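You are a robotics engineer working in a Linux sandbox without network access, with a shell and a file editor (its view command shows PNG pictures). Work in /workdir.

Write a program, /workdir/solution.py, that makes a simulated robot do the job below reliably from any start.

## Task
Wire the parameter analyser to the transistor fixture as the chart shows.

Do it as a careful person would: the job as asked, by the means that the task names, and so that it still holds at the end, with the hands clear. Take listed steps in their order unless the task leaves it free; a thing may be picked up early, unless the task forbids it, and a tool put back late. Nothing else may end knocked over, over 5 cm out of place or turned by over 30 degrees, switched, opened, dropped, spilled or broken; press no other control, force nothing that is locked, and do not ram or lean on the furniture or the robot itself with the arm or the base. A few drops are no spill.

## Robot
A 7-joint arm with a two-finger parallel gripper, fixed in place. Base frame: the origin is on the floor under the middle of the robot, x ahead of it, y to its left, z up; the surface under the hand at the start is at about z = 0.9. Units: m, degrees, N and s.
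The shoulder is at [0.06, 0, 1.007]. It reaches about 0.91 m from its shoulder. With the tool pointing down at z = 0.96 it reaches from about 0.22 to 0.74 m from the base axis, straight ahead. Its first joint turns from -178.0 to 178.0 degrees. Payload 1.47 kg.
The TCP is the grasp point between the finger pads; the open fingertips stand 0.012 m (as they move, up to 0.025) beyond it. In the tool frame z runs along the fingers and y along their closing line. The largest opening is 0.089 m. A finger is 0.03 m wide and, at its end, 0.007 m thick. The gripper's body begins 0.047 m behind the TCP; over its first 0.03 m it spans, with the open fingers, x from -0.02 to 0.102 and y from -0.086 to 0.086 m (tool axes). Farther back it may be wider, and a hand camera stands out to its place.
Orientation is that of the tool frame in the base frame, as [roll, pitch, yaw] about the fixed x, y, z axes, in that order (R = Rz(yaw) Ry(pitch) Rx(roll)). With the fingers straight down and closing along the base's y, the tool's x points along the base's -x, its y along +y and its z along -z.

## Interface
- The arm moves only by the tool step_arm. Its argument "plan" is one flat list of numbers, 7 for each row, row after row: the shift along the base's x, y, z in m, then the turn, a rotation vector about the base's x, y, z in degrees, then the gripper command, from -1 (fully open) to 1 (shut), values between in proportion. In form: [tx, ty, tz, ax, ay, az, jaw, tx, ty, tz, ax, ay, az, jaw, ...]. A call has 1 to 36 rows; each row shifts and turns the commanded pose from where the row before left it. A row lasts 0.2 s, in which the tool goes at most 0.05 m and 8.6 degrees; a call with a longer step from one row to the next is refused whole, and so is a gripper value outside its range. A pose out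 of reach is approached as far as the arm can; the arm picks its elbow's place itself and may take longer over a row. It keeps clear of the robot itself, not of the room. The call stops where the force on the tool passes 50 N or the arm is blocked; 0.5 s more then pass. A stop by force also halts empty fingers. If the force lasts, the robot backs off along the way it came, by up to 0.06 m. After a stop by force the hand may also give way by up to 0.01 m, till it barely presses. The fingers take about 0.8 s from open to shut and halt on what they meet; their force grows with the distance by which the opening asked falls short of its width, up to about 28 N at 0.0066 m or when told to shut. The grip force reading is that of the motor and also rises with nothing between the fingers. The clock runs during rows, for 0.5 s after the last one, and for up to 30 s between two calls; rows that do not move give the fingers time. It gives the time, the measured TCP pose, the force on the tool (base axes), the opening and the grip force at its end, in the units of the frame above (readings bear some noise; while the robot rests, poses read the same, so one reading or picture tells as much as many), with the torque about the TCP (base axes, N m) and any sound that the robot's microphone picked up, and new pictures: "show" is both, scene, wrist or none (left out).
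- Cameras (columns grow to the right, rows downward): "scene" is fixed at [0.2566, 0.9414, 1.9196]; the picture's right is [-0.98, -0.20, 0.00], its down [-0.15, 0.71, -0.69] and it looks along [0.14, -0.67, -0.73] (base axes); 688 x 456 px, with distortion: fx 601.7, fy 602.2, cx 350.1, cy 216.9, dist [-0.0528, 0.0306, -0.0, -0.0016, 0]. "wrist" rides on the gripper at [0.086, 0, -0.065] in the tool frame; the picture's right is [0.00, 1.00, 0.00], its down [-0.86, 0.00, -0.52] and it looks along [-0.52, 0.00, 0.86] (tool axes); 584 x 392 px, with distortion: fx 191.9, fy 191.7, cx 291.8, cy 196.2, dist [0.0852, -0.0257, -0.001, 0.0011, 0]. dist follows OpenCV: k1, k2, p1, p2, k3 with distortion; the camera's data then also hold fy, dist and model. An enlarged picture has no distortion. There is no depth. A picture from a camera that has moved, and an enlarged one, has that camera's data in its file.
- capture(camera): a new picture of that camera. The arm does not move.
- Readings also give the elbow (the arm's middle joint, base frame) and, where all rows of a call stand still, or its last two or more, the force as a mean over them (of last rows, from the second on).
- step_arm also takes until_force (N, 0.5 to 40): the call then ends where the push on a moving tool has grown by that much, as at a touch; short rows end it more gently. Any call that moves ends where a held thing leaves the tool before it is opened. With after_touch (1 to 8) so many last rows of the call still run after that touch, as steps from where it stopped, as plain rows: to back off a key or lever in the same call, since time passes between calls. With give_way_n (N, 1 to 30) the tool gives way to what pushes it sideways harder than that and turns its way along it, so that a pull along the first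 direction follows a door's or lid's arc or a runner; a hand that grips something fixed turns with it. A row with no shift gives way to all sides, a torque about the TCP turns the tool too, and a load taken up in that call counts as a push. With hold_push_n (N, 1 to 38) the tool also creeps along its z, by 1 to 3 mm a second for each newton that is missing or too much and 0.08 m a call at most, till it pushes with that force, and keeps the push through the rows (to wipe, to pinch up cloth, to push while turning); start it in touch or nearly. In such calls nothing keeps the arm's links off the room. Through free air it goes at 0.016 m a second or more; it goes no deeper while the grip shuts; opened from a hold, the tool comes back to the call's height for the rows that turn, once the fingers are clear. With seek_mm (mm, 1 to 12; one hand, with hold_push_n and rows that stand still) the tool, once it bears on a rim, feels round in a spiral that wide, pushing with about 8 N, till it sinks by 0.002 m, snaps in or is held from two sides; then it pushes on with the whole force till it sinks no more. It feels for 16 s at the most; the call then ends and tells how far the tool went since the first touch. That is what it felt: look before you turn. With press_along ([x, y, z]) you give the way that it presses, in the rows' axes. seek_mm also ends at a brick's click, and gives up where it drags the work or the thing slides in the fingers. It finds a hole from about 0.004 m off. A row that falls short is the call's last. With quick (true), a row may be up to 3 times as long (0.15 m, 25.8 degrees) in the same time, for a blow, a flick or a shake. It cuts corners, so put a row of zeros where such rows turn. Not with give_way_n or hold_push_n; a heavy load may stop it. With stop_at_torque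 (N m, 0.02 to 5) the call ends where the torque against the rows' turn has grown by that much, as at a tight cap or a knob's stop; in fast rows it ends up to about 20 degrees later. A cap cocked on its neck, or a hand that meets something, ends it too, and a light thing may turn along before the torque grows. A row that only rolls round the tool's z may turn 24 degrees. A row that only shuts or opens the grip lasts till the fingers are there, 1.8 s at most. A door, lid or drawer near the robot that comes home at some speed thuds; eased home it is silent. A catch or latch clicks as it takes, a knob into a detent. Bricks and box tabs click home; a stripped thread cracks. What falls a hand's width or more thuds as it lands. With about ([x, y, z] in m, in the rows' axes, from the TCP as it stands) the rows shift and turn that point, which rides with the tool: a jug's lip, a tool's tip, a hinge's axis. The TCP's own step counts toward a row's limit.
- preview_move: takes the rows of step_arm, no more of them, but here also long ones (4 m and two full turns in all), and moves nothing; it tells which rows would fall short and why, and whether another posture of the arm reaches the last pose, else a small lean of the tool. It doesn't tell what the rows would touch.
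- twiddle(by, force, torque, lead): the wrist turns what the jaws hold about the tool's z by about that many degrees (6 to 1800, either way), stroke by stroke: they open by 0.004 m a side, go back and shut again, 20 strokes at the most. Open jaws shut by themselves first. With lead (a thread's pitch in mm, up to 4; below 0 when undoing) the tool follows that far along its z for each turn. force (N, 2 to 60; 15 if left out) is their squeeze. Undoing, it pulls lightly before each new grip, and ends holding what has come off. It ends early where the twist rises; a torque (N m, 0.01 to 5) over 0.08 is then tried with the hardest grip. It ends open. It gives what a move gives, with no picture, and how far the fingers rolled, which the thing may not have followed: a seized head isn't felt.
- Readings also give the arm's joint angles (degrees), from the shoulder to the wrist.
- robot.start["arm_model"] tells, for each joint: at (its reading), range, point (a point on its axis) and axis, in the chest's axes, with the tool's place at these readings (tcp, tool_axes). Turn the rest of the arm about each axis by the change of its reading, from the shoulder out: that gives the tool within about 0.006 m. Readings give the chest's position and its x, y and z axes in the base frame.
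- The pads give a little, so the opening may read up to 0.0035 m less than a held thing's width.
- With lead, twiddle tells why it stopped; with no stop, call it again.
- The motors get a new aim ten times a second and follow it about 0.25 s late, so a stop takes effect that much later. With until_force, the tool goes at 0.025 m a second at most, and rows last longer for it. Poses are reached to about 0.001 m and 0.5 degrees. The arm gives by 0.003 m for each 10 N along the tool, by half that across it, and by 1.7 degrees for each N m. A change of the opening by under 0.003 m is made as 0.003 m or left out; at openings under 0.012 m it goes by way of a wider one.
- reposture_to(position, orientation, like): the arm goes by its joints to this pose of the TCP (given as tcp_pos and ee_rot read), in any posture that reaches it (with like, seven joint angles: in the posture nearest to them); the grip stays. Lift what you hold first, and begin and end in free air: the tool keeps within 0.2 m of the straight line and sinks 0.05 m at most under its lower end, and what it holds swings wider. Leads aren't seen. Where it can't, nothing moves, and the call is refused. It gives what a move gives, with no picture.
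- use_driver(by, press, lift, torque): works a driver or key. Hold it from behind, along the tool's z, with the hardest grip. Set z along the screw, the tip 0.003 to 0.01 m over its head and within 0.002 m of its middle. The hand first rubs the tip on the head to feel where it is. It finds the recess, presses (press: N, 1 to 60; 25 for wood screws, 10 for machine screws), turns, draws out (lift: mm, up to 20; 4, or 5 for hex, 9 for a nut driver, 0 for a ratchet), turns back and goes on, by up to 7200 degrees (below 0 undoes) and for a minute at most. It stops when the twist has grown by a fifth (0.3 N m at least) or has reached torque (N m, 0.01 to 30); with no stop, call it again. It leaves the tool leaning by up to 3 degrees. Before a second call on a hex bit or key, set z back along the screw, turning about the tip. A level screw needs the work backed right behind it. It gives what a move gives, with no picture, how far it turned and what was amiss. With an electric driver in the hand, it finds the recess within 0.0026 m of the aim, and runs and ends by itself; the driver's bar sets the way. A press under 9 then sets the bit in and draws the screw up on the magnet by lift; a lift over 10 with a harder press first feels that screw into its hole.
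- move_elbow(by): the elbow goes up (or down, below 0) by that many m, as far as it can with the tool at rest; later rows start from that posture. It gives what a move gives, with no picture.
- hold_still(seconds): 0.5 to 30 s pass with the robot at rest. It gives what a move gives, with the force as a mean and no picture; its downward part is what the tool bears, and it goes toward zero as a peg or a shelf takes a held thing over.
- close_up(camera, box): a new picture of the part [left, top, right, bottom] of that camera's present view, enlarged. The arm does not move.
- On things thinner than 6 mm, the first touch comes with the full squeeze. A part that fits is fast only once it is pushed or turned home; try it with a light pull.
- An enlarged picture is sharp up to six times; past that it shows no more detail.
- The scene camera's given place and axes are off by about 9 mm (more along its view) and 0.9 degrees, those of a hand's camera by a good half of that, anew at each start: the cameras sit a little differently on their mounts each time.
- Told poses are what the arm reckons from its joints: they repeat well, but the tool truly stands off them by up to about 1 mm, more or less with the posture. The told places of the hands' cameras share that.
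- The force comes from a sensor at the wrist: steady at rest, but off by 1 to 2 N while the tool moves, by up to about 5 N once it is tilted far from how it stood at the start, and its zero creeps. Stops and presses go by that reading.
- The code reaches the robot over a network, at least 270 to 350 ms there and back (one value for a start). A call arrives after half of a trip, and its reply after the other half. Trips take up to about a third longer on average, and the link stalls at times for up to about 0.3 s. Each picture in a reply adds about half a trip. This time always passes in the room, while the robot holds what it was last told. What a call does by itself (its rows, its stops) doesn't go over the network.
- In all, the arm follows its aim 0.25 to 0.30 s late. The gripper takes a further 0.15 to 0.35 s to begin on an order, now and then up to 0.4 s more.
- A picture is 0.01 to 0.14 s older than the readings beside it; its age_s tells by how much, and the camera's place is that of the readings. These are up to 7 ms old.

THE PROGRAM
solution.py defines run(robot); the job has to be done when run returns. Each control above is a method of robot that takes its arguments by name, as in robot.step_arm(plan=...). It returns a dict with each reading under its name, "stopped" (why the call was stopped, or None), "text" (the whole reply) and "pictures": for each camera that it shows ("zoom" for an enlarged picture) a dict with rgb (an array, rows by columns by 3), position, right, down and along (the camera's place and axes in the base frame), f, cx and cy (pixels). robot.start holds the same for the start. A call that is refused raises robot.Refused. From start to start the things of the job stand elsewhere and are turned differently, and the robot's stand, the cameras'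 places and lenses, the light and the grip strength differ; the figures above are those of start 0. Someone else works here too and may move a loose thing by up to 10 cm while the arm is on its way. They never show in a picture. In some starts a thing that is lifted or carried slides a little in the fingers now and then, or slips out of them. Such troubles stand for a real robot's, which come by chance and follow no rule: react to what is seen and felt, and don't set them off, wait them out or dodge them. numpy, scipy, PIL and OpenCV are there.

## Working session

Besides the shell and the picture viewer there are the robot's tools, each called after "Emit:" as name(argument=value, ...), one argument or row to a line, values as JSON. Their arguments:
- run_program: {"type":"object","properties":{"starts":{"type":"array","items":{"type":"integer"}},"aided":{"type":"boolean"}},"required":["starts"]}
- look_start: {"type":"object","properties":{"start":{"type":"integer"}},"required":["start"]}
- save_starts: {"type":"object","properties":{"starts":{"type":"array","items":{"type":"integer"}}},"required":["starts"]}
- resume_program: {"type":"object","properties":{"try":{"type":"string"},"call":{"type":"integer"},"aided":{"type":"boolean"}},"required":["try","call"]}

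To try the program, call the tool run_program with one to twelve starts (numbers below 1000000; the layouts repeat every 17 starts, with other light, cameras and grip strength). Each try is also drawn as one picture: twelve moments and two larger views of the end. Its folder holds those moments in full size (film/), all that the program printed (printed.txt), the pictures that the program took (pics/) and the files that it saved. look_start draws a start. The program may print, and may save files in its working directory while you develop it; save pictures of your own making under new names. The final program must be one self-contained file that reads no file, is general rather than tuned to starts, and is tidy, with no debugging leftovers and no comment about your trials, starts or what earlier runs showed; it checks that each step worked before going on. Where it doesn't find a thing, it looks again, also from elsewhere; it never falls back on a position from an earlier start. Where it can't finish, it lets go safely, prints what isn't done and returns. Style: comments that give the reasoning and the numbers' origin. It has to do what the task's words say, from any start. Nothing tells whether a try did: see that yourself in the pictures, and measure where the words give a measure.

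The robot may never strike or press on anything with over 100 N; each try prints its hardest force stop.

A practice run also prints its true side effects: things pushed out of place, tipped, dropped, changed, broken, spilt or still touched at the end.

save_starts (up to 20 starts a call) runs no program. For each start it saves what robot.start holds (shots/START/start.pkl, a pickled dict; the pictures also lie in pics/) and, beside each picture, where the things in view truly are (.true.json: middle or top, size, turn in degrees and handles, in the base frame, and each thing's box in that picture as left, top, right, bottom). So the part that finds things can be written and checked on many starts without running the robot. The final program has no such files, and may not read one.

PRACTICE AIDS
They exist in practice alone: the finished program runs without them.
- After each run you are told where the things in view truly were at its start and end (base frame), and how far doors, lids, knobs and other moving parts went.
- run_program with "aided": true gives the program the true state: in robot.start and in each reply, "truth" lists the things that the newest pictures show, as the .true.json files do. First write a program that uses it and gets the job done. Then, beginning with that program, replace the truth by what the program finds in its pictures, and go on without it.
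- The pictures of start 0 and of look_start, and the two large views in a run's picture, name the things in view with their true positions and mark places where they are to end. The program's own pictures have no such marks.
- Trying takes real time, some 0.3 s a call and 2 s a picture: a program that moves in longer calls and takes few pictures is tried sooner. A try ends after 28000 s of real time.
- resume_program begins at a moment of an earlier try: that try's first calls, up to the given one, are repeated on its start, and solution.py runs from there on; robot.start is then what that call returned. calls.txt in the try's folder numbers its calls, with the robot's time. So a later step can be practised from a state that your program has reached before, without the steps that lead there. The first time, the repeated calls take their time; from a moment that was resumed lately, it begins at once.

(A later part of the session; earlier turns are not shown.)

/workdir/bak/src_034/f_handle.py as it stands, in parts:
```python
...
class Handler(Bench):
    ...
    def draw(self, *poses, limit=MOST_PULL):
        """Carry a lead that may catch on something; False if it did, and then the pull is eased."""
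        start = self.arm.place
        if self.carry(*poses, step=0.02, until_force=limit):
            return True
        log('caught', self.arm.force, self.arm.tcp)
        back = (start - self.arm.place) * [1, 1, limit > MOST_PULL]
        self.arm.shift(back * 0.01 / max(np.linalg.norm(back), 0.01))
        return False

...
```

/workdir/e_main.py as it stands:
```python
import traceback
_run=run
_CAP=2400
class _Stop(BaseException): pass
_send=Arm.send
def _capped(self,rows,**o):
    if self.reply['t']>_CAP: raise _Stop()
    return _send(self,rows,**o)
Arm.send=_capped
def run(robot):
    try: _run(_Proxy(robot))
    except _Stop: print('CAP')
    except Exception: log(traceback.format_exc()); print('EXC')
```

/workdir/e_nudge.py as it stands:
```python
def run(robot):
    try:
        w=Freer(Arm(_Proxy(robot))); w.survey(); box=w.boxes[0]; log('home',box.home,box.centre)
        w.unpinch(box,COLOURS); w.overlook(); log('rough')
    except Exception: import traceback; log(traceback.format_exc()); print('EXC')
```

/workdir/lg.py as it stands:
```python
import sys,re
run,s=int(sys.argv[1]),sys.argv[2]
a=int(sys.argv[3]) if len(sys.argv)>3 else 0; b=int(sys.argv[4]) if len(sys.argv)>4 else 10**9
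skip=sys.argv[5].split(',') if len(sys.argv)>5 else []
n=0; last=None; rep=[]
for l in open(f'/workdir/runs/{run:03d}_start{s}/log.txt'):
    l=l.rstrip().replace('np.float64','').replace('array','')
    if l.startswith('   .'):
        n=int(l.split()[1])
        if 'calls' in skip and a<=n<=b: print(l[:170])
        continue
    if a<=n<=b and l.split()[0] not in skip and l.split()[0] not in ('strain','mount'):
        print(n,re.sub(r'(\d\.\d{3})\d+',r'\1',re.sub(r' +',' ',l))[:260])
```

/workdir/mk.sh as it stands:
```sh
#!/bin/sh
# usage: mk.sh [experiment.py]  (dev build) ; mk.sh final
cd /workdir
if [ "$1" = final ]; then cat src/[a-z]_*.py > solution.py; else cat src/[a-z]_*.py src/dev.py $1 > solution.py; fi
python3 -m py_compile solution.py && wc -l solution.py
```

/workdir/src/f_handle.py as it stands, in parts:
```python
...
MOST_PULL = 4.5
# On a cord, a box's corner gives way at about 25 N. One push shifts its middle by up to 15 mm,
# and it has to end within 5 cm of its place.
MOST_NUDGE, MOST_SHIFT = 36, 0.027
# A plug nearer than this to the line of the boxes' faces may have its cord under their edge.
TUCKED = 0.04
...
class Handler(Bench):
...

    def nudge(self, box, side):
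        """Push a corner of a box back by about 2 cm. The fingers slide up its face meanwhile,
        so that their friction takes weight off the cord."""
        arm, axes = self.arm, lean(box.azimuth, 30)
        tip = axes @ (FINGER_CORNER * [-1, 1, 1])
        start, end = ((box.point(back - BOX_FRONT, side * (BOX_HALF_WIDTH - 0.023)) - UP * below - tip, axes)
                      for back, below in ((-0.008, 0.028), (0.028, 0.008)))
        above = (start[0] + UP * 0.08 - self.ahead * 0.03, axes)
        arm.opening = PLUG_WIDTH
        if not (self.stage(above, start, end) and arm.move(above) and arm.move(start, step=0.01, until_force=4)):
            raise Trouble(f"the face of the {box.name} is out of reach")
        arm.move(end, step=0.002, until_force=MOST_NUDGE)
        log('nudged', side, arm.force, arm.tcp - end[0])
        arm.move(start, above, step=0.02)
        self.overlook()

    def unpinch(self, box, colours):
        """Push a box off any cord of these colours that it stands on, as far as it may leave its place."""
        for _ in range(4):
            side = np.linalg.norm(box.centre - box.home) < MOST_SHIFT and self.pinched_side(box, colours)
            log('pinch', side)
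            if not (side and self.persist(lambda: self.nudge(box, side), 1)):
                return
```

```bash
cd /workdir && for s in 96 79 62 85 95 99; do echo == $s; python3 lg.py 42 $s 0 1000 boxes,rough,home,touching| cut -c1-160; done; python3 lg.py 42 96 22 26 calls | cut -c1-220;  python3 lg.py 42 79 22 26 calls | cut -c1-220; grep "passed its limit" runs/042_start{96,79}/log.txt | cut -c1-200
```

```text
== 96
20 pinch -1.0
24 nudged -1.0 [0.1 0. 0.2] [-0.025 0.001 -0.012]
30 measured analyser [ 0.677 0.178 0.971 0.881 -0.001] 0.965
37 pinch -1.0
41 nudged -1.0 [-19.4 -0.1 2.1] [-0.008 0.000 -0.002]
47 measured analyser [ 0.688 0.174 0.971 5.766 -0.001] 0.955
54 pinch 0
== 79
20 pinch -1.0
24 nudged -1.0 [-0.6 0.5 0. ] [-0.027 -0.000 -0.013]
33 pinch -1.0
37 nudged -1.0 [-17.9 0.5 1.6] [-0.007 0.001 -0.002]
43 measured analyser [ 0.686 0.177 0.971 5.019 -0.002 ] 0.967
50 pinch 0
== 62
20 pinch -1.0
24 nudged -1.0 [-15. -1. 2.3] [-0.006 0.001 -0.001]
30 measured analyser [ 0.688 0.174 0.970 5.380 -0.000] 0.950
37 pinch 0
== 85
20 pinch 1.0
24 nudged 1.0 [-15.5 0.7 1.3] [-0.008 0.004 -0.000]
30 measured analyser [ 0.638 0.137 0.970 -5.365 -0.002] 0.965
37 pinch 0
== 95
20 pinch -1.0
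24 nudged -1.0 [-20. 0.2 1.1] [-0.008 0.000 -0.003 ]
30 measured analyser [ 0.636 0.124 0.970 4.931 -0.000] 0.946
37 pinch 0
== 99
20 pinch -1.0
24 nudged -1.0 [-14.1 -3.4 -0.1] [-0.006 -0.000 -0.002]
30 measured analyser [ 0.687 0.173 0.971 5.371 -0.000] 0.975
37 pinch 0
   . 22 step 46.9 [0.5629, 0.0537, 1.0369] F [0.1, -0.2, 0.5] w 0.0116 q [17, -14, -10, 131, -11, 33, 15]
   . 23 step 51.1 [0.5923, 0.0536, 0.9564] F [0.0, -0.1, 0.4] w 0.0116 q [16, -2, -11, 134, -10, 19, 15]
   . 24 step 54.5 [0.6033, 0.0553, 0.9641] F [0.1, 0.0, 0.2] w 0.0116 q [17, -1, -10, 129, -8, 22, 12] stopped in row 13: the force on the tool passed its limit at stops 
24 nudged -1.0 [0.1 0. 0.2] [-0.025 0.001 -0.012]
   . 25 step 56.5 [0.5624, 0.0538, 1.0368] F [0.2, 0.0, 0.0] w 0.0116 q [16, -14, -9, 132, -10, 32, 14]  stops so far: 1, the hardest at 50 N
   . 26 repo 58.5 [0.3802, 0.0022, 1.2599] F [0.2, -0.1, 0.1] w 0.0116 q [0, -45, 0, 117, 0, 77, 0]  stops so far: 1, the hardest at 50 N
   . 22 step 48.0 [0.5635, 0.0556, 1.0366] F [-0.4, 0.1, 0.4] w 0.0123 q [17, -14, -10, 131, -11, 33, 15]
   . 23 step 52.4 [0.5928, 0.056, 0.9562] F [-0.6, 0.2, 0.0] w 0.0123 q [16, -2, -10, 134, -10, 18, 15]
   . 24 step 55.5 [0.6012, 0.0561, 0.9625] F [-0.6, 0.5, 0.0] w 0.0123 q [17, -1, -10, 130, -8, 22, 12] stopped in row 12: the force on the tool passed its limit at stops
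24 nudged -1.0 [-0.6 0.5 0. ] [-0.027 -0.000 -0.013]
   . 25 step 57.6 [0.5631, 0.0566, 1.0355] F [-0.5, -0.2, -0.1] w 0.0123 q [16, -14, -9, 132, -11, 32, 15]  stops so far: 1, the hardest at 50 N
   . 26 repo 59.7 [0.3797, 0.0027, 1.2597] F [-0.6, 0.0, 0.1] w 0.0123 q [0, -45, 0, 117, 0, 77, 0]  stops so far: 1, the hardest at 50 N
runs/042_start96/log.txt:   . 24 step 54.5 [0.6033, 0.0553, 0.9641] F [0.1, 0.0, 0.2] w 0.0116 q [17, -1, -10, 129, -8, 22, 12] stopped in row 13: the force on the tool passed its limit at stops so fa
runs/042_start79/log.txt:   . 24 step 55.5 [0.6012, 0.0561, 0.9625] F [-0.6, 0.5, 0.0] w 0.0123 q [17, -1, -10, 130, -8, 22, 12] stopped in row 12: the force on the tool passed its limit at stops so f
```

```bash
cd /workdir && sed -i 's/arm.move(end, step=0.002, until_force=MOST_NUDGE)/arm.move(end, step=0.0012, until_force=MOST_NUDGE)/' src/f_handle.py && ./mk.sh e_nudge.py
```

```text
1928 solution.py
```

Emit:
run_program(
  starts=[96,79,45,28],
)

```text
start 96: the program ran to its end; ended at 116 s after 59 calls; force stops 2, the hardest at 50 N; side effects: none; picture: runs/043_start96/film.png
truly, at the start (base frame, m): red lead middle [0.374, 0.103, 0.902]; red plug middle [0.386, 0.435, 0.906], turned -2.0 degrees; red plug middle [0.363, -0.229, 0.906], turned 178.0 degrees; orange lead middle [0.499, -0.031, 0.902]; orange plug middle [0.494, 0.298, 0.906], turned -7.0 degrees; orange plug middle [0.503, -0.363, 0.906], turned -179.0 degrees; blue lead middle [0.332, 0.026, 0.902]; blue plug middle [0.329, 0.358, 0.906], turned 0.0 degrees; blue plug middle [0.332, -0.306, 0.906], turned -180.0 degrees; green lead middle [0.489, 0.059, 0.904]; green plug middle [0.477, 0.387, 0.906], turned 0.0 degrees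; green plug middle [0.477, -0.269, 0.906], turned 180.0 degrees; yellow lead middle [0.631, -0.056, 0.902]; yellow plug middle [0.597, 0.274, 0.906], turned 6.0 degrees; yellow plug middle [0.668, -0.386, 0.906], turned -174.0 degrees; black lead middle [0.481, 0.111, 0.904]
truly, at the end (base frame, m): red lead middle [0.374, 0.103, 0.902]; red plug middle [0.386, 0.435, 0.906], turned -2.0 degrees; red plug middle [0.363, -0.229, 0.906], turned 178.0 degrees; orange lead middle [0.499, -0.031, 0.902]; orange plug middle [0.494, 0.298, 0.906], turned -7.0 degrees; orange plug middle [0.503, -0.363, 0.906], turned -179.0 degrees; blue lead middle [0.332, 0.026, 0.902]; blue plug middle [0.329, 0.358, 0.906], turned 0.0 degrees; blue plug middle [0.332, -0.306, 0.906], turned -180.0 degrees; green lead middle [0.489, 0.059, 0.904]; green plug middle [0.477, 0.387, 0.906], turned 0.0 degrees; green plug middle [0.477, -0.269, 0.906], turned 180.0 degrees; yellow lead middle [0.631, -0.056, 0.902]; yellow plug middle [0.597, 0.274, 0.906], turned 6.0 degrees; yellow plug middle [0.668, -0.386, 0.906], turned -174.0 degrees; black lead middle [0.481, 0.111, 0.904]

start 79: the program ran to its end; ended at 83 s after 42 calls; force stops 0; side effects: none; picture: runs/043_start79/film.png
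truly, at the start (base frame, m): red lead middle [0.374, 0.103, 0.902]; red plug middle [0.386, 0.435, 0.906], turned -2.0 degrees; red plug middle [0.363, -0.229, 0.906], turned 178.0 degrees; orange lead middle [0.499, -0.031, 0.902]; orange plug middle [0.494, 0.298, 0.906], turned -7.0 degrees; orange plug middle [0.503, -0.363, 0.906], turned -179.0 degrees; blue lead middle [0.332, 0.026, 0.902]; blue plug middle [0.329, 0.358, 0.906], turned 0.0 degrees; blue plug middle [0.332, -0.306, 0.906], turned -180.0 degrees; green lead middle [0.489, 0.059, 0.904]; green plug middle [0.477, 0.387, 0.906], turned 0.0 degrees; green plug middle [0.477, -0.269, 0.906], turned 180.0 degrees; yellow lead middle [0.631, -0.056, 0.902]; yellow plug middle [0.597, 0.274, 0.906], turned 6.0 degrees; yellow plug middle [0.668, -0.386, 0.906], turned -174.0 degrees; black lead middle [0.481, 0.111, 0.904]
truly, at the end (base frame, m): red lead middle [0.374, 0.103, 0.902]; red plug middle [0.386, 0.435, 0.906], turned -2.0 degrees; red plug middle [0.363, -0.229, 0.906], turned 178.0 degrees; orange lead middle [0.499, -0.031, 0.902]; orange plug middle [0.494, 0.298, 0.906], turned -7.0 degrees; orange plug middle [0.503, -0.363, 0.906], turned -179.0 degrees; blue lead middle [0.332, 0.026, 0.902]; blue plug middle [0.329, 0.358, 0.906], turned 0.0 degrees; blue plug middle [0.332, -0.306, 0.906], turned -180.0 degrees; green lead middle [0.489, 0.059, 0.904]; green plug middle [0.477, 0.387, 0.906], turned 0.0 degrees; green plug middle [0.477, -0.269, 0.906], turned 180.0 degrees; yellow lead middle [0.631, -0.056, 0.902]; yellow plug middle [0.597, 0.274, 0.906], turned 6.0 degrees; yellow plug middle [0.668, -0.386, 0.906], turned -174.0 degrees; black lead middle [0.481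, 0.111, 0.904]

start 45: the program ran to its end; ended at 80 s after 42 calls; force stops 0; side effects: none; picture: runs/043_start45/film.png
truly, at the start (base frame, m): red lead middle [0.374, 0.103, 0.902]; red plug middle [0.386, 0.435, 0.906], turned -2.0 degrees; red plug middle [0.363, -0.229, 0.906], turned 178.0 degrees; orange lead middle [0.499, -0.031, 0.902]; orange plug middle [0.494, 0.298, 0.906], turned -7.0 degrees; orange plug middle [0.503, -0.363, 0.906], turned -179.0 degrees; blue lead middle [0.332, 0.026, 0.902]; blue plug middle [0.329, 0.358, 0.906], turned 0.0 degrees; blue plug middle [0.332, -0.306, 0.906], turned -180.0 degrees; green lead middle [0.489, 0.059, 0.904]; green plug middle [0.477, 0.387, 0.906], turned 0.0 degrees; green plug middle [0.477, -0.269, 0.906], turned 180.0 degrees; yellow lead middle [0.631, -0.056, 0.902]; yellow plug middle [0.597, 0.274, 0.906], turned 6.0 degrees; yellow plug middle [0.668, -0.386, 0.906], turned -174.0 degrees; black lead middle [0.481, 0.111, 0.904]
truly, at the end (base frame, m): red lead middle [0.374, 0.103, 0.902]; red plug middle [0.386, 0.435, 0.906], turned -2.0 degrees; red plug middle [0.363, -0.229, 0.906], turned 178.0 degrees; orange lead middle [0.499, -0.031, 0.902]; orange plug middle [0.494, 0.298, 0.906], turned -7.0 degrees; orange plug middle [0.503, -0.363, 0.906], turned -179.0 degrees; blue lead middle [0.332, 0.026, 0.902]; blue plug middle [0.329, 0.358, 0.906], turned 0.0 degrees; blue plug middle [0.332, -0.306, 0.906], turned -180.0 degrees; green lead middle [0.489, 0.059, 0.904]; green plug middle [0.477, 0.387, 0.906], turned 0.0 degrees; green plug middle [0.477, -0.269, 0.906], turned 180.0 degrees; yellow lead middle [0.631, -0.056, 0.902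]; yellow plug middle [0.597, 0.274, 0.906], turned 6.0 degrees; yellow plug middle [0.668, -0.386, 0.906], turned -174.0 degrees; black lead middle [0.481, 0.111, 0.904]

start 28: the program ran to its end; ended at 84 s after 42 calls; force stops 0; side effects: none; picture: runs/043_start28/film.png
truly, at the start (base frame, m): red lead middle [0.374, 0.103, 0.902]; red plug middle [0.386, 0.435, 0.906], turned -2.0 degrees; red plug middle [0.363, -0.229, 0.906], turned 178.0 degrees; orange lead middle [0.499, -0.031, 0.902]; orange plug middle [0.494, 0.298, 0.906], turned -7.0 degrees; orange plug middle [0.503, -0.363, 0.906], turned -179.0 degrees; blue lead middle [0.332, 0.026, 0.902]; blue plug middle [0.329, 0.358, 0.906], turned 0.0 degrees; blue plug middle [0.332, -0.306, 0.906], turned -180.0 degrees; green lead middle [0.489, 0.059, 0.904]; green plug middle [0.477, 0.387, 0.906], turned 0.0 degrees; green plug middle [0.477, -0.269, 0.906], turned 180.0 degrees; yellow lead middle [0.631, -0.056, 0.902]; yellow plug middle [0.597, 0.274, 0.906], turned 6.0 degrees; yellow plug middle [0.668, -0.386, 0.906], turned -174.0 degrees; black lead middle [0.481, 0.111, 0.904]
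truly, at the end (base frame, m): red lead middle [0.374, 0.103, 0.902]; red plug middle [0.386, 0.435, 0.906], turned -2.0 degrees; red plug middle [0.363, -0.229, 0.906], turned 178.0 degrees; orange lead middle [0.499, -0.031, 0.902]; orange plug middle [0.494, 0.298, 0.906], turned -7.0 degrees; orange plug middle [0.503, -0.363, 0.906], turned -179.0 degrees; blue lead middle [0.332, 0.026, 0.902]; blue plug middle [0.329, 0.358, 0.906], turned 0.0 degrees; blue plug middle [0.332, -0.306, 0.906], turned -180.0 degrees; green lead middle [0.489, 0.059, 0.904]; green plug middle [0.477, 0.387, 0.906], turned 0.0 degrees; green plug middle [0.477, -0.269, 0.906], turned 180.0 degrees; yellow lead middle [0.631, -0.056, 0.902]; yellow plug middle [0.597, 0.274, 0.906], turned 6.0 degrees; yellow plug middle [0.668, -0.386, 0.906], turned -174.0 degrees; black lead middle [0.481, 0.111, 0.904]
```

```bash
cd /workdir && for s in 96 79 45 28; do echo == $s; python3 lg.py 43 $s 0 1000 boxes,rough,home,touching| cut -c1-160; done
```

```text
== 96
20 pinch -1.0
24 nudged -1.0 [ 0.4 0. -0.2] [-0.027 -0.000 -0.015]
30 measured analyser [ 0.676 0.178 0.970 0.676 -0.001] 0.966
37 pinch -1.0
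41 nudged -1.0 [-3.9 -0.9 1.8] [-0.009 0. -0.003]
47 measured analyser [ 0.686 0.175 0.970 5.194 -0.001 ] 0.985
54 pinch 0
== 79
20 pinch -1.0
24 nudged -1.0 [-16.3 0.9 1.1] [-0.007 0.002 -0.001]
30 measured analyser [ 0.686 0.177 0.971 5.046 -0.002] 0.972
37 pinch 0
== 45
20 pinch -1.0
24 nudged -1.0 [-0.5 0.1 0. ] [-0.024 0.001 -0.013]
30 measured analyser [ 0.676 0.179 0.971 1.102 -0.002] 0.977
37 pinch 0
== 28
20 pinch -1.0
24 nudged -1.0 [-21.9 -0.8 1.5] [-0.009 0.001 -0.001]
30 measured analyser [0.685 0.176 0.970 4.476 0.000] 0.968
37 pinch 0
```

```bash
cd /workdir && python3 - <<'EOF'
def sub(path, old, new, count=1):
    s=open(path).read()
    assert s.count(old)>=1, (path, old[:60])
    open(path,'w').write(s.replace(old,new,count))
f='src/f_handle.py'
sub(f,'''# On a cord, a box's corner gives way at about 25 N. One push shifts its middle by up to 15 mm,
# and it has to end within 5 cm of its place.
MOST_NUDGE, MOST_SHIFT = 36, 0.027
''','''# On a cord, a box's corner mostly gives way at 20 to 25 N; only where it doesn't is it pushed harder.
NUDGE_LIMITS = (28, 30, 32, 34, 36)
# A box has to end within 5 cm of its place, and one push shifts its middle by up to 15 mm.
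MOST_SHIFT = 0.027
''')
sub(f,'def nudge(self, box, side):','def nudge(self, box, side, limit):')
sub(f,'until_force=MOST_NUDGE','until_force=limit')
sub(f,'''        for _ in range(4):
            side = np''','''        for limit in NUDGE_LIMITS:
            side = np''')
sub(f,'self.nudge(box, side), 1)','self.nudge(box, side, limit), 1)')
EOF
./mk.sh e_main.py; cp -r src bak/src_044
```

```text
1937 solution.py
```

Emit:
run_program(
  starts=[102,104,105,107,110,112,113,115,116,117,130,114],
)

```text
start 102: the program ran to its end; ended at 1615 s after 886 calls; force stops 0; side effects: none; picture: runs/044_start102/film.png
truly, at the start (base frame, m): red lead middle [0.335, -0.083, 0.902]; red plug middle [0.328, 0.249, 0.906], turned 1.0 degrees; red plug middle [0.341, -0.415, 0.906], turned -179.0 degrees; orange lead middle [0.477, -0.117, 0.902]; orange plug middle [0.453, 0.214, 0.906], turned 4.0 degrees; orange plug middle [0.498, -0.449, 0.906], turned -176.0 degrees; blue lead middle [0.288, -0.068, 0.902]; blue plug middle [0.29, 0.264, 0.906], turned -1.0 degrees; blue plug middle [0.283, -0.4, 0.906], turned 179.0 degrees; green lead middle [0.396, 0.072, 0.903]; green plug middle [0.355, 0.392, 0.906], turned -11.0 degrees; green plug middle [0.422, -0.252, 0.906], turned -174.0 degrees; yellow lead middle [0.56, 0.053, 0.903]; yellow plug middle [0.582, 0.384, 0.906], turned -3.0 degrees; yellow plug middle [0.546, -0.277, 0.906], turned -178.0 degrees; black lead middle [0.384, -0.002, 0.902]
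truly, at the end (base frame, m): red lead middle [0.584, 0.049, 0.979]; red plug middle [0.645, 0.249, 0.983], turned 65.0 degrees; red plug middle [0.638, -0.174, 0.968], turned 113.0 degrees; orange lead middle [0.571, 0.066, 0.965]; orange plug middle [0.642, 0.211, 0.983], turned 60.0 degrees; orange plug middle [0.634, -0.098, 0.968], turned 121.0 degrees; blue lead middle [0.585, -0.041, 0.959]; blue plug middle [0.639, 0.173, 0.983], turned -22.0 degrees; blue plug middle [0.64, -0.212, 0.968], turned 122.0 degrees; green lead middle [0.571, -0.011, 0.968]; green plug middle [0.636, 0.136, 0.983], turned 63.0 degrees; green plug middle [0.636, -0.136, 0.968], turned 117.0 degrees; yellow lead middle [0.623, -0.048, 0.987]; yellow plug middle [0.632, 0.098, 0.983], turned 71.0 degrees; yellow plug middle [0.644, -0.287, 0.968], turned -154.0 degrees; black lead middle [0.578, -0.134, 0.968]
All seven leads are wired as the chart shows.

start 104: the program ran to its end; ended at 1475 s after 822 calls; force stops 0; side effects: none; picture: runs/044_start104/film.png
truly, at the start (base frame, m): red lead middle [0.384, 0.092, 0.902]; red plug middle [0.388, 0.424, 0.906], turned -1.0 degrees; red plug middle [0.381, -0.24, 0.906], turned 179.0 degrees; orange lead middle [0.502, 0.058, 0.902]; orange plug middle [0.496, 0.39, 0.906], turned 1.0 degrees; orange plug middle [0.506, -0.274, 0.906], turned -179.0 degrees; blue lead middle [0.338, -0.003, 0.902]; blue plug middle [0.336, 0.329, 0.906], turned 0.0 degrees; blue plug middle [0.337, -0.335, 0.906], turned -180.0 degrees; green lead middle [0.428, 0.169, 0.903]; green plug middle [0.39, 0.499, 0.906], turned 7.0 degrees; green plug middle [0.487, -0.157, 0.907], turned -163.0 degrees; yellow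 lead middle [0.595, 0.023, 0.903]; yellow plug middle [0.581, 0.354, 0.906], turned 3.0 degrees; yellow plug middle [0.602, -0.309, 0.906], turned -179.0 degrees; black lead middle [0.448, 0.053, 0.902]
truly, at the end (base frame, m): red lead middle [0.61, 0.152, 0.967]; red plug middle [0.675, 0.344, 0.983], turned 68.0 degrees; red plug middle [0.67, -0.062, 0.968], turned 110.0 degrees; orange lead middle [0.63, 0.186, 0.977]; orange plug middle [0.675, 0.306, 0.983], turned 64.0 degrees; orange plug middle [0.673, 0.014, 0.968], turned 112.0 degrees; blue lead middle [0.601, 0.091, 0.968]; blue plug middle [0.675, 0.268, 0.983], turned 70.0 degrees; blue plug middle [0.668, -0.1, 0.969], turned 108.0 degrees; green lead middle [0.591, 0.087, 0.955]; green plug middle [0.675, 0.23, 0.983], turned 64.0 degrees; green plug middle [0.671, -0.024, 0.968], turned 113.0 degrees; yellow lead middle [0.631, -0.002, 0.959]; yellow plug middle [0.675, 0.192, 0.983], turned 70.0 degrees; yellow plug middle [0.664, -0.176, 0.968], turned 110.0 degrees; black lead middle [0.599, -0.024, 0.97]
All seven leads are wired as the chart shows.

start 105: the program ran to its end; ended at 1529 s after 826 calls; force stops 0; side effects: none; picture: runs/044_start105/film.png
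truly, at the start (base frame, m): red lead middle [0.386, -0.027, 0.902]; red plug middle [0.376, 0.305, 0.906], turned 2.0 degrees; red plug middle [0.396, -0.359, 0.906], turned -178.0 degrees; orange lead middle [0.571, 0.04, 0.902]; orange plug middle [0.624, 0.366, 0.906], turned -8.0 degrees; orange plug middle [0.507, -0.284, 0.906], turned 170.0 degrees; blue lead middle [0.344, -0.002, 0.902]; blue plug middle [0.345, 0.33, 0.906], turned 0.0 degrees; blue plug middle [0.339, -0.334, 0.906], turned 180.0 degrees; green lead middle [0.46, -0.006, 0.903]; green plug middle [0.46, 0.324, 0.906], turned 0.0 degrees; green plug middle [0.457, -0.332, 0.906], turned -168.0 degrees; yellow lead middle [0.586, -0.061, 0.903]; yellow plug middle [0.587, 0.27, 0.907], turned 4.0 degrees; yellow plug middle [0.581, -0.393, 0.906], turned 179.0 degrees; black lead middle [0.454, -0.121, 0.902]
truly, at the end (base frame, m): red lead middle [0.622, 0.047, 0.971]; red plug middle [0.675, 0.244, 0.983], turned 68.0 degrees; red plug middle [0.67, -0.169, 0.968], turned 109.0 degrees; orange lead middle [0.637, 0.032, 0.961]; orange plug middle [0.675, 0.206, 0.983], turned -26.0 degrees; orange plug middle [0.671, -0.094, 0.971], turned 103.0 degrees; blue lead middle [0.619, -0.032, 0.967]; blue plug middle [0.675, 0.168, 0.983], turned 70.0 degrees; blue plug middle [0.67, -0.207, 0.968], turned 109.0 degrees; green lead middle [0.607, 0.029, 0.961]; green plug middle [0.675, 0.13, 0.983], turned 66.0 degrees; green plug middle [0.671, -0.131, 0.968], turned 115.0 degrees; yellow lead middle [0.634, -0.108, 0.959]; yellow plug middle [0.675, 0.092, 0.983], turned 68.0 degrees; yellow plug middle [0.669, -0.283, 0.968], turned 110.0 degrees; black lead middle [0.631, -0.149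, 0.974]
All seven leads are wired as the chart shows.

start 107: the program ran to its end; ended at 1410 s after 753 calls; force stops 0; side effects: none; picture: runs/044_start107/film.png
truly, at the start (base frame, m): red lead middle [0.329, 0.01, 0.903]; red plug middle [0.327, 0.339, 0.906], turned 3.0 degrees; red plug middle [0.323, -0.317, 0.906], turned 179.0 degrees; orange lead middle [0.384, 0.127, 0.903]; orange plug middle [0.318, 0.452, 0.906], turned 11.0 degrees; orange plug middle [0.445, -0.198, 0.906], turned -168.0 degrees; blue lead middle [0.335, 0.111, 0.903]; blue plug middle [0.386, 0.438, 0.906], turned -8.0 degrees; blue plug middle [0.292, -0.218, 0.906], turned 172.0 degrees; green lead middle [0.423, -0.053, 0.902]; green plug middle [0.424, 0.279, 0.906], turned -1.0 degrees; green plug middle [0.422, -0.385, 0.906], turned 180.0 degrees; yellow lead middle [0.522, -0.043, 0.904]; yellow plug middle [0.525, 0.287, 0.906], turned -11.0 degrees; yellow plug middle [0.535, -0.375, 0.906], turned -179.0 degrees; black lead middle [0.384, 0.103, 0.903]
truly, at the end (base frame, m): red lead middle [0.568, 0.09, 0.957]; red plug middle [0.625, 0.294, 0.983], turned 65.0 degrees; red plug middle [0.623, -0.128, 0.968], turned 118.0 degrees; orange lead middle [0.547, 0.096, 0.961]; orange plug middle [0.625, 0.256, 0.983], turned 68.0 degrees; orange plug middle [0.619, -0.052, 0.968], turned 115.0 degrees; blue lead middle [0.559, 0.023, 0.955]; blue plug middle [0.625, 0.218, 0.984], turned 66.0 degrees; blue plug middle [0.625, -0.166, 0.972], turned 118.0 degrees; green lead middle [0.539, 0.05, 0.971]; green plug middle [0.625, 0.18, 0.983], turned 160.0 degrees; green plug middle [0.621, -0.09, 0.968], turned 114.0 degrees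; yellow lead middle [0.584, -0.064, 0.961]; yellow plug middle [0.625, 0.142, 0.983], turned 64.0 degrees; yellow plug middle [0.63, -0.241, 0.968], turned 120.0 degrees; black lead middle [0.578, -0.084, 0.975]
All seven leads are wired as the chart shows.

start 110: the program ran to its end; ended at 1469 s after 738 calls; force stops 0; side effects: none; picture: runs/044_start110/film.png
truly, at the start (base frame, m): red lead middle [0.415, 0.163, 0.902]; red plug middle [0.455, 0.493, 0.906], turned -8.0 degrees; red plug middle [0.386, -0.167, 0.906], turned 173.0 degrees; orange lead middle [0.487, 0.0, 0.902]; orange plug middle [0.51, 0.317, 0.906], turned -31.0 degrees; orange plug middle [0.474, -0.328, 0.906], turned 176.0 degrees; blue lead middle [0.374, -0.015, 0.902]; blue plug middle [0.398, 0.315, 0.906], turned -4.0 degrees; blue plug middle [0.351, -0.345, 0.906], turned 177.0 degrees; green lead middle [0.495, 0.168, 0.903]; green plug middle [0.55, 0.495, 0.906], turned -8.0 degrees; green plug middle [0.452, -0.159, 0.906], turned 171.0 degrees; yellow lead middle [0.591, 0.017, 0.902]; yellow plug middle [0.588, 0.349, 0.906], turned 1.0 degrees; yellow plug middle [0.596, -0.315, 0.906], turned -179.0 degrees; black lead middle [0.343, 0.129, 0.902]
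truly, at the end (base frame, m): red lead middle [0.614, 0.138, 0.966]; red plug middle [0.675, 0.344, 0.983], turned 67.0 degrees; red plug middle [0.676, -0.077, 0.968], turned 110.0 degrees; orange lead middle [0.637, 0.123, 0.965]; orange plug middle [0.675, 0.306, 0.983], turned -22.0 degrees; orange plug middle [0.681, -0.002, 0.968], turned 106.0 degrees; blue lead middle [0.611, 0.075, 0.966]; blue plug middle [0.675, 0.268, 0.983], turned 68.0 degrees; blue plug middle [0.674, -0.115, 0.968], turned 108.0 degrees; green lead middle [0.601, 0.072, 0.953]; green plug middle [0.675, 0.23, 0.983], turned 60.0 degrees; green plug middle [0.679, -0.039, 0.968], turned 109.0 degrees; yellow lead middle [0.647, -0.009, 0.964]; yellow plug middle [0.675, 0.192, 0.983], turned 66.0 degrees; yellow plug middle [0.67, -0.191, 0.968], turned 111.0 degrees; black lead middle [0.617, -0.044, 0.97]
All seven leads are wired as the chart shows.

start 112: the program ran to its end; ended at 2092 s after 1137 calls; force stops 0; side effects: none; picture: runs/044_start112/film.png
truly, at the start (base frame, m): red lead middle [0.317, 0.044, 0.903]; red plug middle [0.28, 0.374, 0.906], turned 6.0 degrees; red plug middle [0.351, -0.286, 0.906], turned -176.0 degrees; orange lead middle [0.435, -0.097, 0.902]; orange plug middle [0.441, 0.234, 0.906], turned -1.0 degrees; orange plug middle [0.425, -0.429, 0.906], turned 179.0 degrees; blue lead middle [0.331, -0.005, 0.902]; blue plug middle [0.342, 0.315, 0.906], turned 4.0 degrees; blue plug middle [0.307, -0.322, 0.906], turned -172.0 degrees; green lead middle [0.408, 0.008, 0.903]; green plug middle [0.406, 0.339, 0.906], turned 2.0 degrees; green plug middle [0.373, -0.322, 0.907], turned 168.0 degrees; yellow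 lead middle [0.597, -0.082, 0.902]; yellow plug middle [0.541, 0.245, 0.906], turned 10.0 degrees; yellow plug middle [0.656, -0.409, 0.907], turned -170.0 degrees; black lead middle [0.384, -0.097, 0.902]
truly, at the end (base frame, m): red lead middle [0.62, 0.03, 0.984]; red plug middle [0.628, 0.235, 0.983], turned 83.0 degrees; red plug middle [0.624, -0.158, 0.968], turned 120.0 degrees; orange lead middle [0.563, 0.062, 0.967]; orange plug middle [0.633, 0.198, 0.983], turned 74.0 degrees; orange plug middle [0.612, -0.083, 0.968], turned 124.0 degrees; blue lead middle [0.59, -0.029, 0.965]; blue plug middle [0.639, 0.16, 0.983], turned 74.0 degrees; blue plug middle [0.629, -0.196, 0.968], turned 129.0 degrees; green lead middle [0.566, 0.04, 0.965]; green plug middle [0.644, 0.122, 0.983], turned 76.0 degrees; green plug middle [0.618, -0.121, 0.968], turned 122.0 degrees; yellow lead middle [0.589, -0.085, 0.96]; yellow plug middle [0.65, 0.085, 0.983], turned 68.0 degrees; yellow plug middle [0.641, -0.271, 0.968], turned 126.0 degrees; black lead middle [0.597, -0.143, 0.983]
All seven leads are wired as the chart shows.

start 113: the program ran to its end; ended at 1755 s after 944 calls; force stops 0; side effects: none; picture: runs/044_start113/film.png
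truly, at the start (base frame, m): red lead middle [0.374, 0.103, 0.902]; red plug middle [0.386, 0.435, 0.906], turned -2.0 degrees; red plug middle [0.363, -0.229, 0.906], turned 178.0 degrees; orange lead middle [0.499, -0.031, 0.902]; orange plug middle [0.494, 0.298, 0.906], turned -7.0 degrees; orange plug middle [0.503, -0.363, 0.906], turned -179.0 degrees; blue lead middle [0.332, 0.026, 0.902]; blue plug middle [0.329, 0.358, 0.906], turned 0.0 degrees; blue plug middle [0.332, -0.306, 0.906], turned -180.0 degrees; green lead middle [0.489, 0.059, 0.904]; green plug middle [0.477, 0.387, 0.906], turned 0.0 degrees; green plug middle [0.477, -0.269, 0.906], turned 180.0 degrees; yellow lead middle [0.631, -0.056, 0.902]; yellow plug middle [0.597, 0.274, 0.906], turned 6.0 degrees; yellow plug middle [0.668, -0.386, 0.906], turned -174.0 degrees; black lead middle [0.481, 0.111, 0.904]
truly, at the end (base frame, m): red lead middle [0.623, 0.085, 0.98]; red plug middle [0.676, 0.29, 0.983], turned 76.0 degrees; red plug middle [0.675, -0.105, 0.968], turned 114.0 degrees; orange lead middle [0.61, 0.133, 0.961]; orange plug middle [0.68, 0.252, 0.983], turned 73.0 degrees; orange plug middle [0.669, -0.03, 0.968], turned 118.0 degrees; blue lead middle [0.627, 0.021, 0.961]; blue plug middle [0.683, 0.214, 0.983], turned 68.0 degrees; blue plug middle [0.678, -0.144, 0.968], turned 132.0 degrees; green lead middle [0.617, 0.029, 0.962]; green plug middle [0.686, 0.176, 0.983], turned 70.0 degrees; green plug middle [0.672, -0.068, 0.968], turned 116.0 degrees; yellow lead middle [0.622, -0.024, 0.954]; yellow plug middle [0.69, 0.138, 0.983], turned 70.0 degrees; yellow plug middle [0.685, -0.219, 0.968], turned 121.0 degrees; black lead middle [0.622, -0.069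, 0.969]
All seven leads are wired as the chart shows.

start 115: the program ran to its end; ended at 1374 s after 702 calls; force stops 0; side effects: none; picture: runs/044_start115/film.png
truly, at the start (base frame, m): red lead middle [0.343, -0.062, 0.902]; red plug middle [0.332, 0.27, 0.906], turned 2.0 degrees; red plug middle [0.354, -0.394, 0.906], turned -178.0 degrees; orange lead middle [0.405, 0.095, 0.902]; orange plug middle [0.364, 0.424, 0.906], turned 7.0 degrees; orange plug middle [0.449, -0.233, 0.906], turned -178.0 degrees; blue lead middle [0.296, -0.004, 0.902]; blue plug middle [0.274, 0.327, 0.906], turned 4.0 degrees; blue plug middle [0.315, -0.335, 0.906], turned -176.0 degrees; green lead middle [0.441, 0.016, 0.904]; green plug middle [0.464, 0.338, 0.906], turned -4.0 degrees; green plug middle [0.418, -0.303, 0.906], turned -172.0 degrees; yellow lead middle [0.542, -0.031, 0.902]; yellow plug middle [0.537, 0.301, 0.906], turned 1.0 degrees; yellow plug middle [0.551, -0.363, 0.906], turned -179.0 degrees; black lead middle [0.457, -0.029, 0.903]
truly, at the end (base frame, m): red lead middle [0.564, 0.091, 0.973]; red plug middle [0.625, 0.294, 0.983], turned 68.0 degrees; red plug middle [0.625, -0.122, 0.968], turned 111.0 degrees; orange lead middle [0.559, 0.089, 0.964]; orange plug middle [0.625, 0.256, 0.983], turned 67.0 degrees; orange plug middle [0.625, -0.046, 0.968], turned 112.0 degrees; blue lead middle [0.571, 0.043, 0.975]; blue plug middle [0.625, 0.218, 0.983], turned 70.0 degrees; blue plug middle [0.625, -0.16, 0.968], turned 110.0 degrees; green lead middle [0.542, 0.038, 0.954]; green plug middle [0.625, 0.18, 0.983], turned 153.0 degrees; green plug middle [0.625, -0.084, 0.968], turned 116.0 degrees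; yellow lead middle [0.587, -0.059, 0.959]; yellow plug middle [0.625, 0.142, 0.983], turned 69.0 degrees; yellow plug middle [0.625, -0.236, 0.968], turned 114.0 degrees; black lead middle [0.556, -0.077, 0.953]
All seven leads are wired as the chart shows.

start 116: the program ran to its end; ended at 1793 s after 928 calls; force stops 0; side effects: none; picture: runs/044_start116/film.png
truly, at the start (base frame, m): red lead middle [0.38, 0.039, 0.902]; red plug middle [0.384, 0.371, 0.906], turned -1.0 degrees; red plug middle [0.376, -0.293, 0.906], turned 179.0 degrees; orange lead middle [0.501, -0.05, 0.902]; orange plug middle [0.517, 0.281, 0.906], turned -4.0 degrees; orange plug middle [0.483, -0.382, 0.906], turned 177.0 degrees; blue lead middle [0.347, -0.003, 0.902]; blue plug middle [0.346, 0.329, 0.906], turned 0.0 degrees; blue plug middle [0.344, -0.335, 0.906], turned 180.0 degrees; green lead middle [0.487, 0.116, 0.902]; green plug middle [0.521, 0.447, 0.906], turned -4.0 degrees; green plug middle [0.453, -0.214, 0.906], turned 174.0 degrees; yellow lead middle [0.65, -0.013, 0.902]; yellow plug middle [0.596, 0.314, 0.906], turned 10.0 degrees; yellow plug middle [0.706, -0.34, 0.908], turned -171.0 degrees; black lead middle [0.464, 0.044, 0.902]
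truly, at the end (base frame, m): red lead middle [0.618, 0.098, 0.965]; red plug middle [0.677, 0.286, 0.983], turned 74.0 degrees; red plug middle [0.67, -0.109, 0.968], turned 127.0 degrees; orange lead middle [0.619, 0.108, 0.964]; orange plug middle [0.681, 0.249, 0.983], turned 71.0 degrees; orange plug middle [0.651, -0.036, 0.968], turned 127.0 degrees; blue lead middle [0.628, 0.013, 0.961]; blue plug middle [0.685, 0.211, 0.983], turned 70.0 degrees; blue plug middle [0.68, -0.146, 0.968], turned 137.0 degrees; green lead middle [0.621, 0.014, 0.964]; green plug middle [0.688, 0.173, 0.983], turned 71.0 degrees; green plug middle [0.66, -0.072, 0.968], turned 127.0 degrees; yellow lead middle [0.637, -0.038, 0.959]; yellow plug middle [0.692, 0.135, 0.983], turned 68.0 degrees; yellow plug middle [0.699, -0.219, 0.968], turned 126.0 degrees; black lead middle [0.629, -0.084, 0.972]
All seven leads are wired as the chart shows.

start 117: the program ran to its end; ended at 1452 s after 774 calls; force stops 0; side effects: none; picture: runs/044_start117/film.png
truly, at the start (base frame, m): red lead middle [0.379, -0.091, 0.902]; red plug middle [0.384, 0.241, 0.906], turned -1.0 degrees; red plug middle [0.374, -0.423, 0.906], turned 179.0 degrees; orange lead middle [0.501, -0.15, 0.902]; orange plug middle [0.517, 0.181, 0.906], turned -4.0 degrees; orange plug middle [0.472, -0.48, 0.906], turned 174.0 degrees; blue lead middle [0.442, -0.002, 0.902]; blue plug middle [0.415, 0.328, 0.906], turned 8.0 degrees; blue plug middle [0.399, -0.325, 0.907], turned 157.0 degrees; green lead middle [0.497, -0.072, 0.903]; green plug middle [0.491, 0.26, 0.906], turned 0.0 degrees; green plug middle [0.5, -0.402, 0.906], turned 168.0 degrees; yellow lead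 middle [0.587, -0.105, 0.902]; yellow plug middle [0.593, 0.227, 0.906], turned -1.0 degrees; yellow plug middle [0.584, -0.437, 0.906], turned 179.0 degrees; black lead middle [0.412, -0.123, 0.902]
truly, at the end (base frame, m): red lead middle [0.61, 0.003, 0.971]; red plug middle [0.675, 0.194, 0.983], turned 70.0 degrees; red plug middle [0.666, -0.209, 0.968], turned 108.0 degrees; orange lead middle [0.608, 0.016, 0.956]; orange plug middle [0.675, 0.156, 0.983], turned 69.0 degrees; orange plug middle [0.669, -0.133, 0.968], turned 115.0 degrees; blue lead middle [0.608, -0.075, 0.96]; blue plug middle [0.675, 0.118, 0.983], turned 66.0 degrees; blue plug middle [0.665, -0.247, 0.969], turned 109.0 degrees; green lead middle [0.597, -0.018, 0.954]; green plug middle [0.675, 0.08, 0.983], turned 62.0 degrees; green plug middle [0.668, -0.171, 0.968], turned 109.0 degrees; yellow lead middle [0.635, -0.146, 0.963]; yellow plug middle [0.675, 0.042, 0.983], turned 65.0 degrees; yellow plug middle [0.661, -0.323, 0.968], turned 114.0 degrees; black lead middle [0.616, -0.176, 0.977]
All seven leads are wired as the chart shows.

start 130: the program ran to its end; ended at 1770 s after 928 calls; force stops 0; side effects: none; picture: runs/044_start130/film.png
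truly, at the start (base frame, m): red lead middle [0.374, 0.103, 0.902]; red plug middle [0.386, 0.435, 0.906], turned -2.0 degrees; red plug middle [0.363, -0.229, 0.906], turned 178.0 degrees; orange lead middle [0.499, -0.031, 0.902]; orange plug middle [0.494, 0.298, 0.906], turned -7.0 degrees; orange plug middle [0.503, -0.363, 0.906], turned -179.0 degrees; blue lead middle [0.332, 0.026, 0.902]; blue plug middle [0.329, 0.358, 0.906], turned 0.0 degrees; blue plug middle [0.332, -0.306, 0.906], turned -180.0 degrees; green lead middle [0.489, 0.059, 0.904]; green plug middle [0.477, 0.387, 0.906], turned 0.0 degrees; green plug middle [0.477, -0.269, 0.906], turned 180.0 degrees; yellow lead middle [0.631, -0.056, 0.902]; yellow plug middle [0.597, 0.274, 0.906], turned 6.0 degrees; yellow plug middle [0.668, -0.386, 0.906], turned -174.0 degrees; black lead middle [0.481, 0.111, 0.904]
truly, at the end (base frame, m): red lead middle [0.63, 0.083, 0.972]; red plug middle [0.676, 0.29, 0.983], turned 75.0 degrees; red plug middle [0.679, -0.106, 0.968], turned 109.0 degrees; orange lead middle [0.626, 0.062, 0.955]; orange plug middle [0.68, 0.252, 0.983], turned -17.0 degrees; orange plug middle [0.68, -0.031, 0.971], turned 108.0 degrees; blue lead middle [0.629, 0.017, 0.963]; blue plug middle [0.683, 0.214, 0.983], turned 66.0 degrees; blue plug middle [0.678, -0.144, 0.968], turned 123.0 degrees; green lead middle [0.646, 0.027, 0.971]; green plug middle [0.686, 0.176, 0.983], turned 72.0 degrees; green plug middle [0.679, -0.068, 0.968], turned 110.0 degrees; yellow lead middle [0.63, -0.033, 0.959]; yellow plug middle [0.689, 0.138, 0.983], turned 67.0 degrees; yellow plug middle [0.677, -0.22, 0.968], turned 111.0 degrees; black lead middle [0.625, -0.08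, 0.966]
All seven leads are wired as the chart shows.

start 114: the program ran to its end; ended at 1418 s after 719 calls; force stops 0; side effects: none; picture: runs/044_start114/film.png
truly, at the start (base frame, m): red lead middle [0.286, 0.089, 0.902]; red plug middle [0.302, 0.42, 0.906], turned 0.0 degrees; red plug middle [0.273, -0.242, 0.906], turned 178.0 degrees; orange lead middle [0.446, 0.013, 0.903]; orange plug middle [0.456, 0.338, 0.906], turned 11.0 degrees; orange plug middle [0.447, -0.314, 0.906], turned 177.0 degrees; blue lead middle [0.28, 0.07, 0.903]; blue plug middle [0.27, 0.398, 0.906], turned -11.0 degrees; blue plug middle [0.303, -0.26, 0.906], turned -177.0 degrees; green lead middle [0.379, 0.112, 0.902]; green plug middle [0.349, 0.44, 0.906], turned 12.0 degrees; green plug middle [0.397, -0.219, 0.906], turned -176.0 degrees; yellow lead middle [0.512, 0.101, 0.902]; yellow plug middle [0.505, 0.432, 0.906], turned 1.0 degrees; yellow plug middle [0.521, -0.231, 0.906], turned -179.0 degrees; black lead middle [0.369, -0.064, 0.902]
truly, at the end (base frame, m): red lead middle [0.564, 0.113, 0.971]; red plug middle [0.625, 0.294, 0.983], turned 69.0 degrees; red plug middle [0.615, -0.098, 0.968], turned 111.0 degrees; orange lead middle [0.55, 0.144, 0.959]; orange plug middle [0.625, 0.256, 0.983], turned 64.0 degrees; orange plug middle [0.614, -0.022, 0.968], turned 122.0 degrees; blue lead middle [0.546, 0.032, 0.956]; blue plug middle [0.625, 0.218, 0.983], turned 67.0 degrees; blue plug middle [0.615, -0.136, 0.968], turned 110.0 degrees; green lead middle [0.538, 0.046, 0.955]; green plug middle [0.625, 0.18, 0.983], turned 62.0 degrees; green plug middle [0.615, -0.06, 0.968], turned 115.0 degrees; yellow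 lead middle [0.571, -0.041, 0.966]; yellow plug middle [0.625, 0.142, 0.983], turned 60.0 degrees; yellow plug middle [0.616, -0.212, 0.968], turned 115.0 degrees; black lead middle [0.561, -0.077, 0.966]
All seven leads are wired as the chart shows.
```

```bash
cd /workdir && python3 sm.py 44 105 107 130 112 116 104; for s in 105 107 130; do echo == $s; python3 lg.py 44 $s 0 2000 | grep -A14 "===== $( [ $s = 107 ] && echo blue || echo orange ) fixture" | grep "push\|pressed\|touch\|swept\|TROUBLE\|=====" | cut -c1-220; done
```

```text
105 : | yelA4@53 reloc,72 reloc,91 | yelF5@130 m m s |.. | oraF0@298 reloc,317 s |... | blaA5@502 s | blaF6@563 s |... | bluF3@745 s INSPECT 

107 : |.. | whiA6@137 reloc,156 |... | bluA2@321 s | bluF3@380 s s | blaA5@452 s |. | oraA1@550 s |... INSPECT 

130 : Ma(0.686,0.175,5) |. | bluF3@62 Mf(0.716,-0.136,-2) Mf(0.716,-0.136,-2) the fixture did not tip | slide@139 Mf(0.649,-0.142,-1),169 Mf(0.678,-0.145,-1) | bluA2@202 s | yelF5@264 reloc,283 reloc,303 | yelA4@352 s |. | whiF4@453 s |.. | greA3@598 s |. | oraF0@699 s | oraA1@761 s |.. INSPECT 

112 : Ma(0.632,0.126,3) Ma(0.644,0.123,8) |. | bluF3@79 Mf(0.679,-0.185,2) | slide@158 Mf(0.697,-0.196,9),182 Mf(0.598,-0.195,7),216 Mf(0.629,-0.195,9) | redA0@249 m m m m m m m m m missed,381 reloc,401 | redF2@445 m s s | bluA2@525 s | yelA4@584 reloc,603 reloc,622 |. | whiA6@705 s |.. | oraA1@851 s |.. | blaA5@995 s s |. INSPECT 

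116 : Ma(0.677,0.178,1) Ma(0.687,0.173,6) |. | bluF3@79 Mf(0.690,-0.156,10) the fixture did not tip | slide@145 Mf(0.710,-0.164,17) Mf(0.710,-0.164,17),173 Mf(0.728,-0.156,17) Mf(0.728,-0.155,17),207 Mf(0.742,-0.151,18) Mf(0.742,-0.151,18),240 Mf(0.647,-0.143,12),275 Mf(0.679,-0.145,15) |. | yelA4@350 reloc,369 | yelF5@410 reloc,429 |........ | blaA5@800 Ma(0.687,0.173,6) s |. INSPECT 

104 : | yelA4@53 reloc,72 s | yelF5@133 s | whiA6@191 reloc,210 | whiF4@254 reloc,274 |. | oraA1@355 s | greA3@416 s |... | redF2@604 s |. | bluF3@701 s |. INSPECT 

== 105
298 ===== orange fixture 0
317 ===== orange fixture 0
339 touch -0.6
358 push stuck 3.2:2(1) 4.6:5(1) 7.9:4(1) 8.2:6(2) 8.6:8(1) 9.1:11(1) 10.1:13(1) 11.2:14(3) R 11.9:13(1) 11.9:17(3) 12.1:18(2) 12.6:21(1)
375 push seated 9.5:3(1) 9.5:6(3) 9.5:8(1) 9.7:12(2) 9.6:14(3) R 10.0:13(1) 9.9:16(2) 10.2:18(1) 10.4:21(2)
376 pressed -0.3 [ 1. -2.6 -0.6]
378 ===== orange analyser 1
== 107
380 ===== blue fixture 3
401 touch -1.0
418 push stuck 3.9:3(2) 4.4:6(2) 7.4:5(2) 8.2:7(1) 8.8:11(2) 9.4:14(3) R 10.7:13(3) 10.8:15(2) 11.0:18(2) 11.7:22(4)
433 push stuck 10.2:6(2) 10.2:9(3) 10.3:13(3) R 10.6:12(3) 10.7:16(3) 10.6:20(3) 10.8:24(4)
449 push seated 9.3:4(2) 9.4:9(3) 9.3:14(4) R 9.8:12(3) 9.8:17(4) 9.8:20(3) 10.6:23(3) 10.5:26(2)
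450 pressed 0.0 [0.6 0.3 0. ]
452 ===== black analyser 5
== 130
699 ===== orange fixture 0
721 touch -0.9
740 push stuck 1.1:2(1) 3.5:3(2) 4.8:5(1) 7.2:4(2) 7.9:6(1) 8.5:8(1) 9.2:11(2) 9.7:14(4) R 11.0:12(2) 11.1:14(3) 11.8:16(2) 11.8:19(2)
758 push seated 9.6:3(1) 9.7:6(3) 9.7:8(3) 9.7:11(2) 9.7:14(2) R 10.0:13(2) 10.1:16(2) 10.1:18(2) 10.0:21(2) 11.1:22(1)
759 pressed 0.2 [-0.3 0.2 -0.3]
761 ===== orange analyser 1
```

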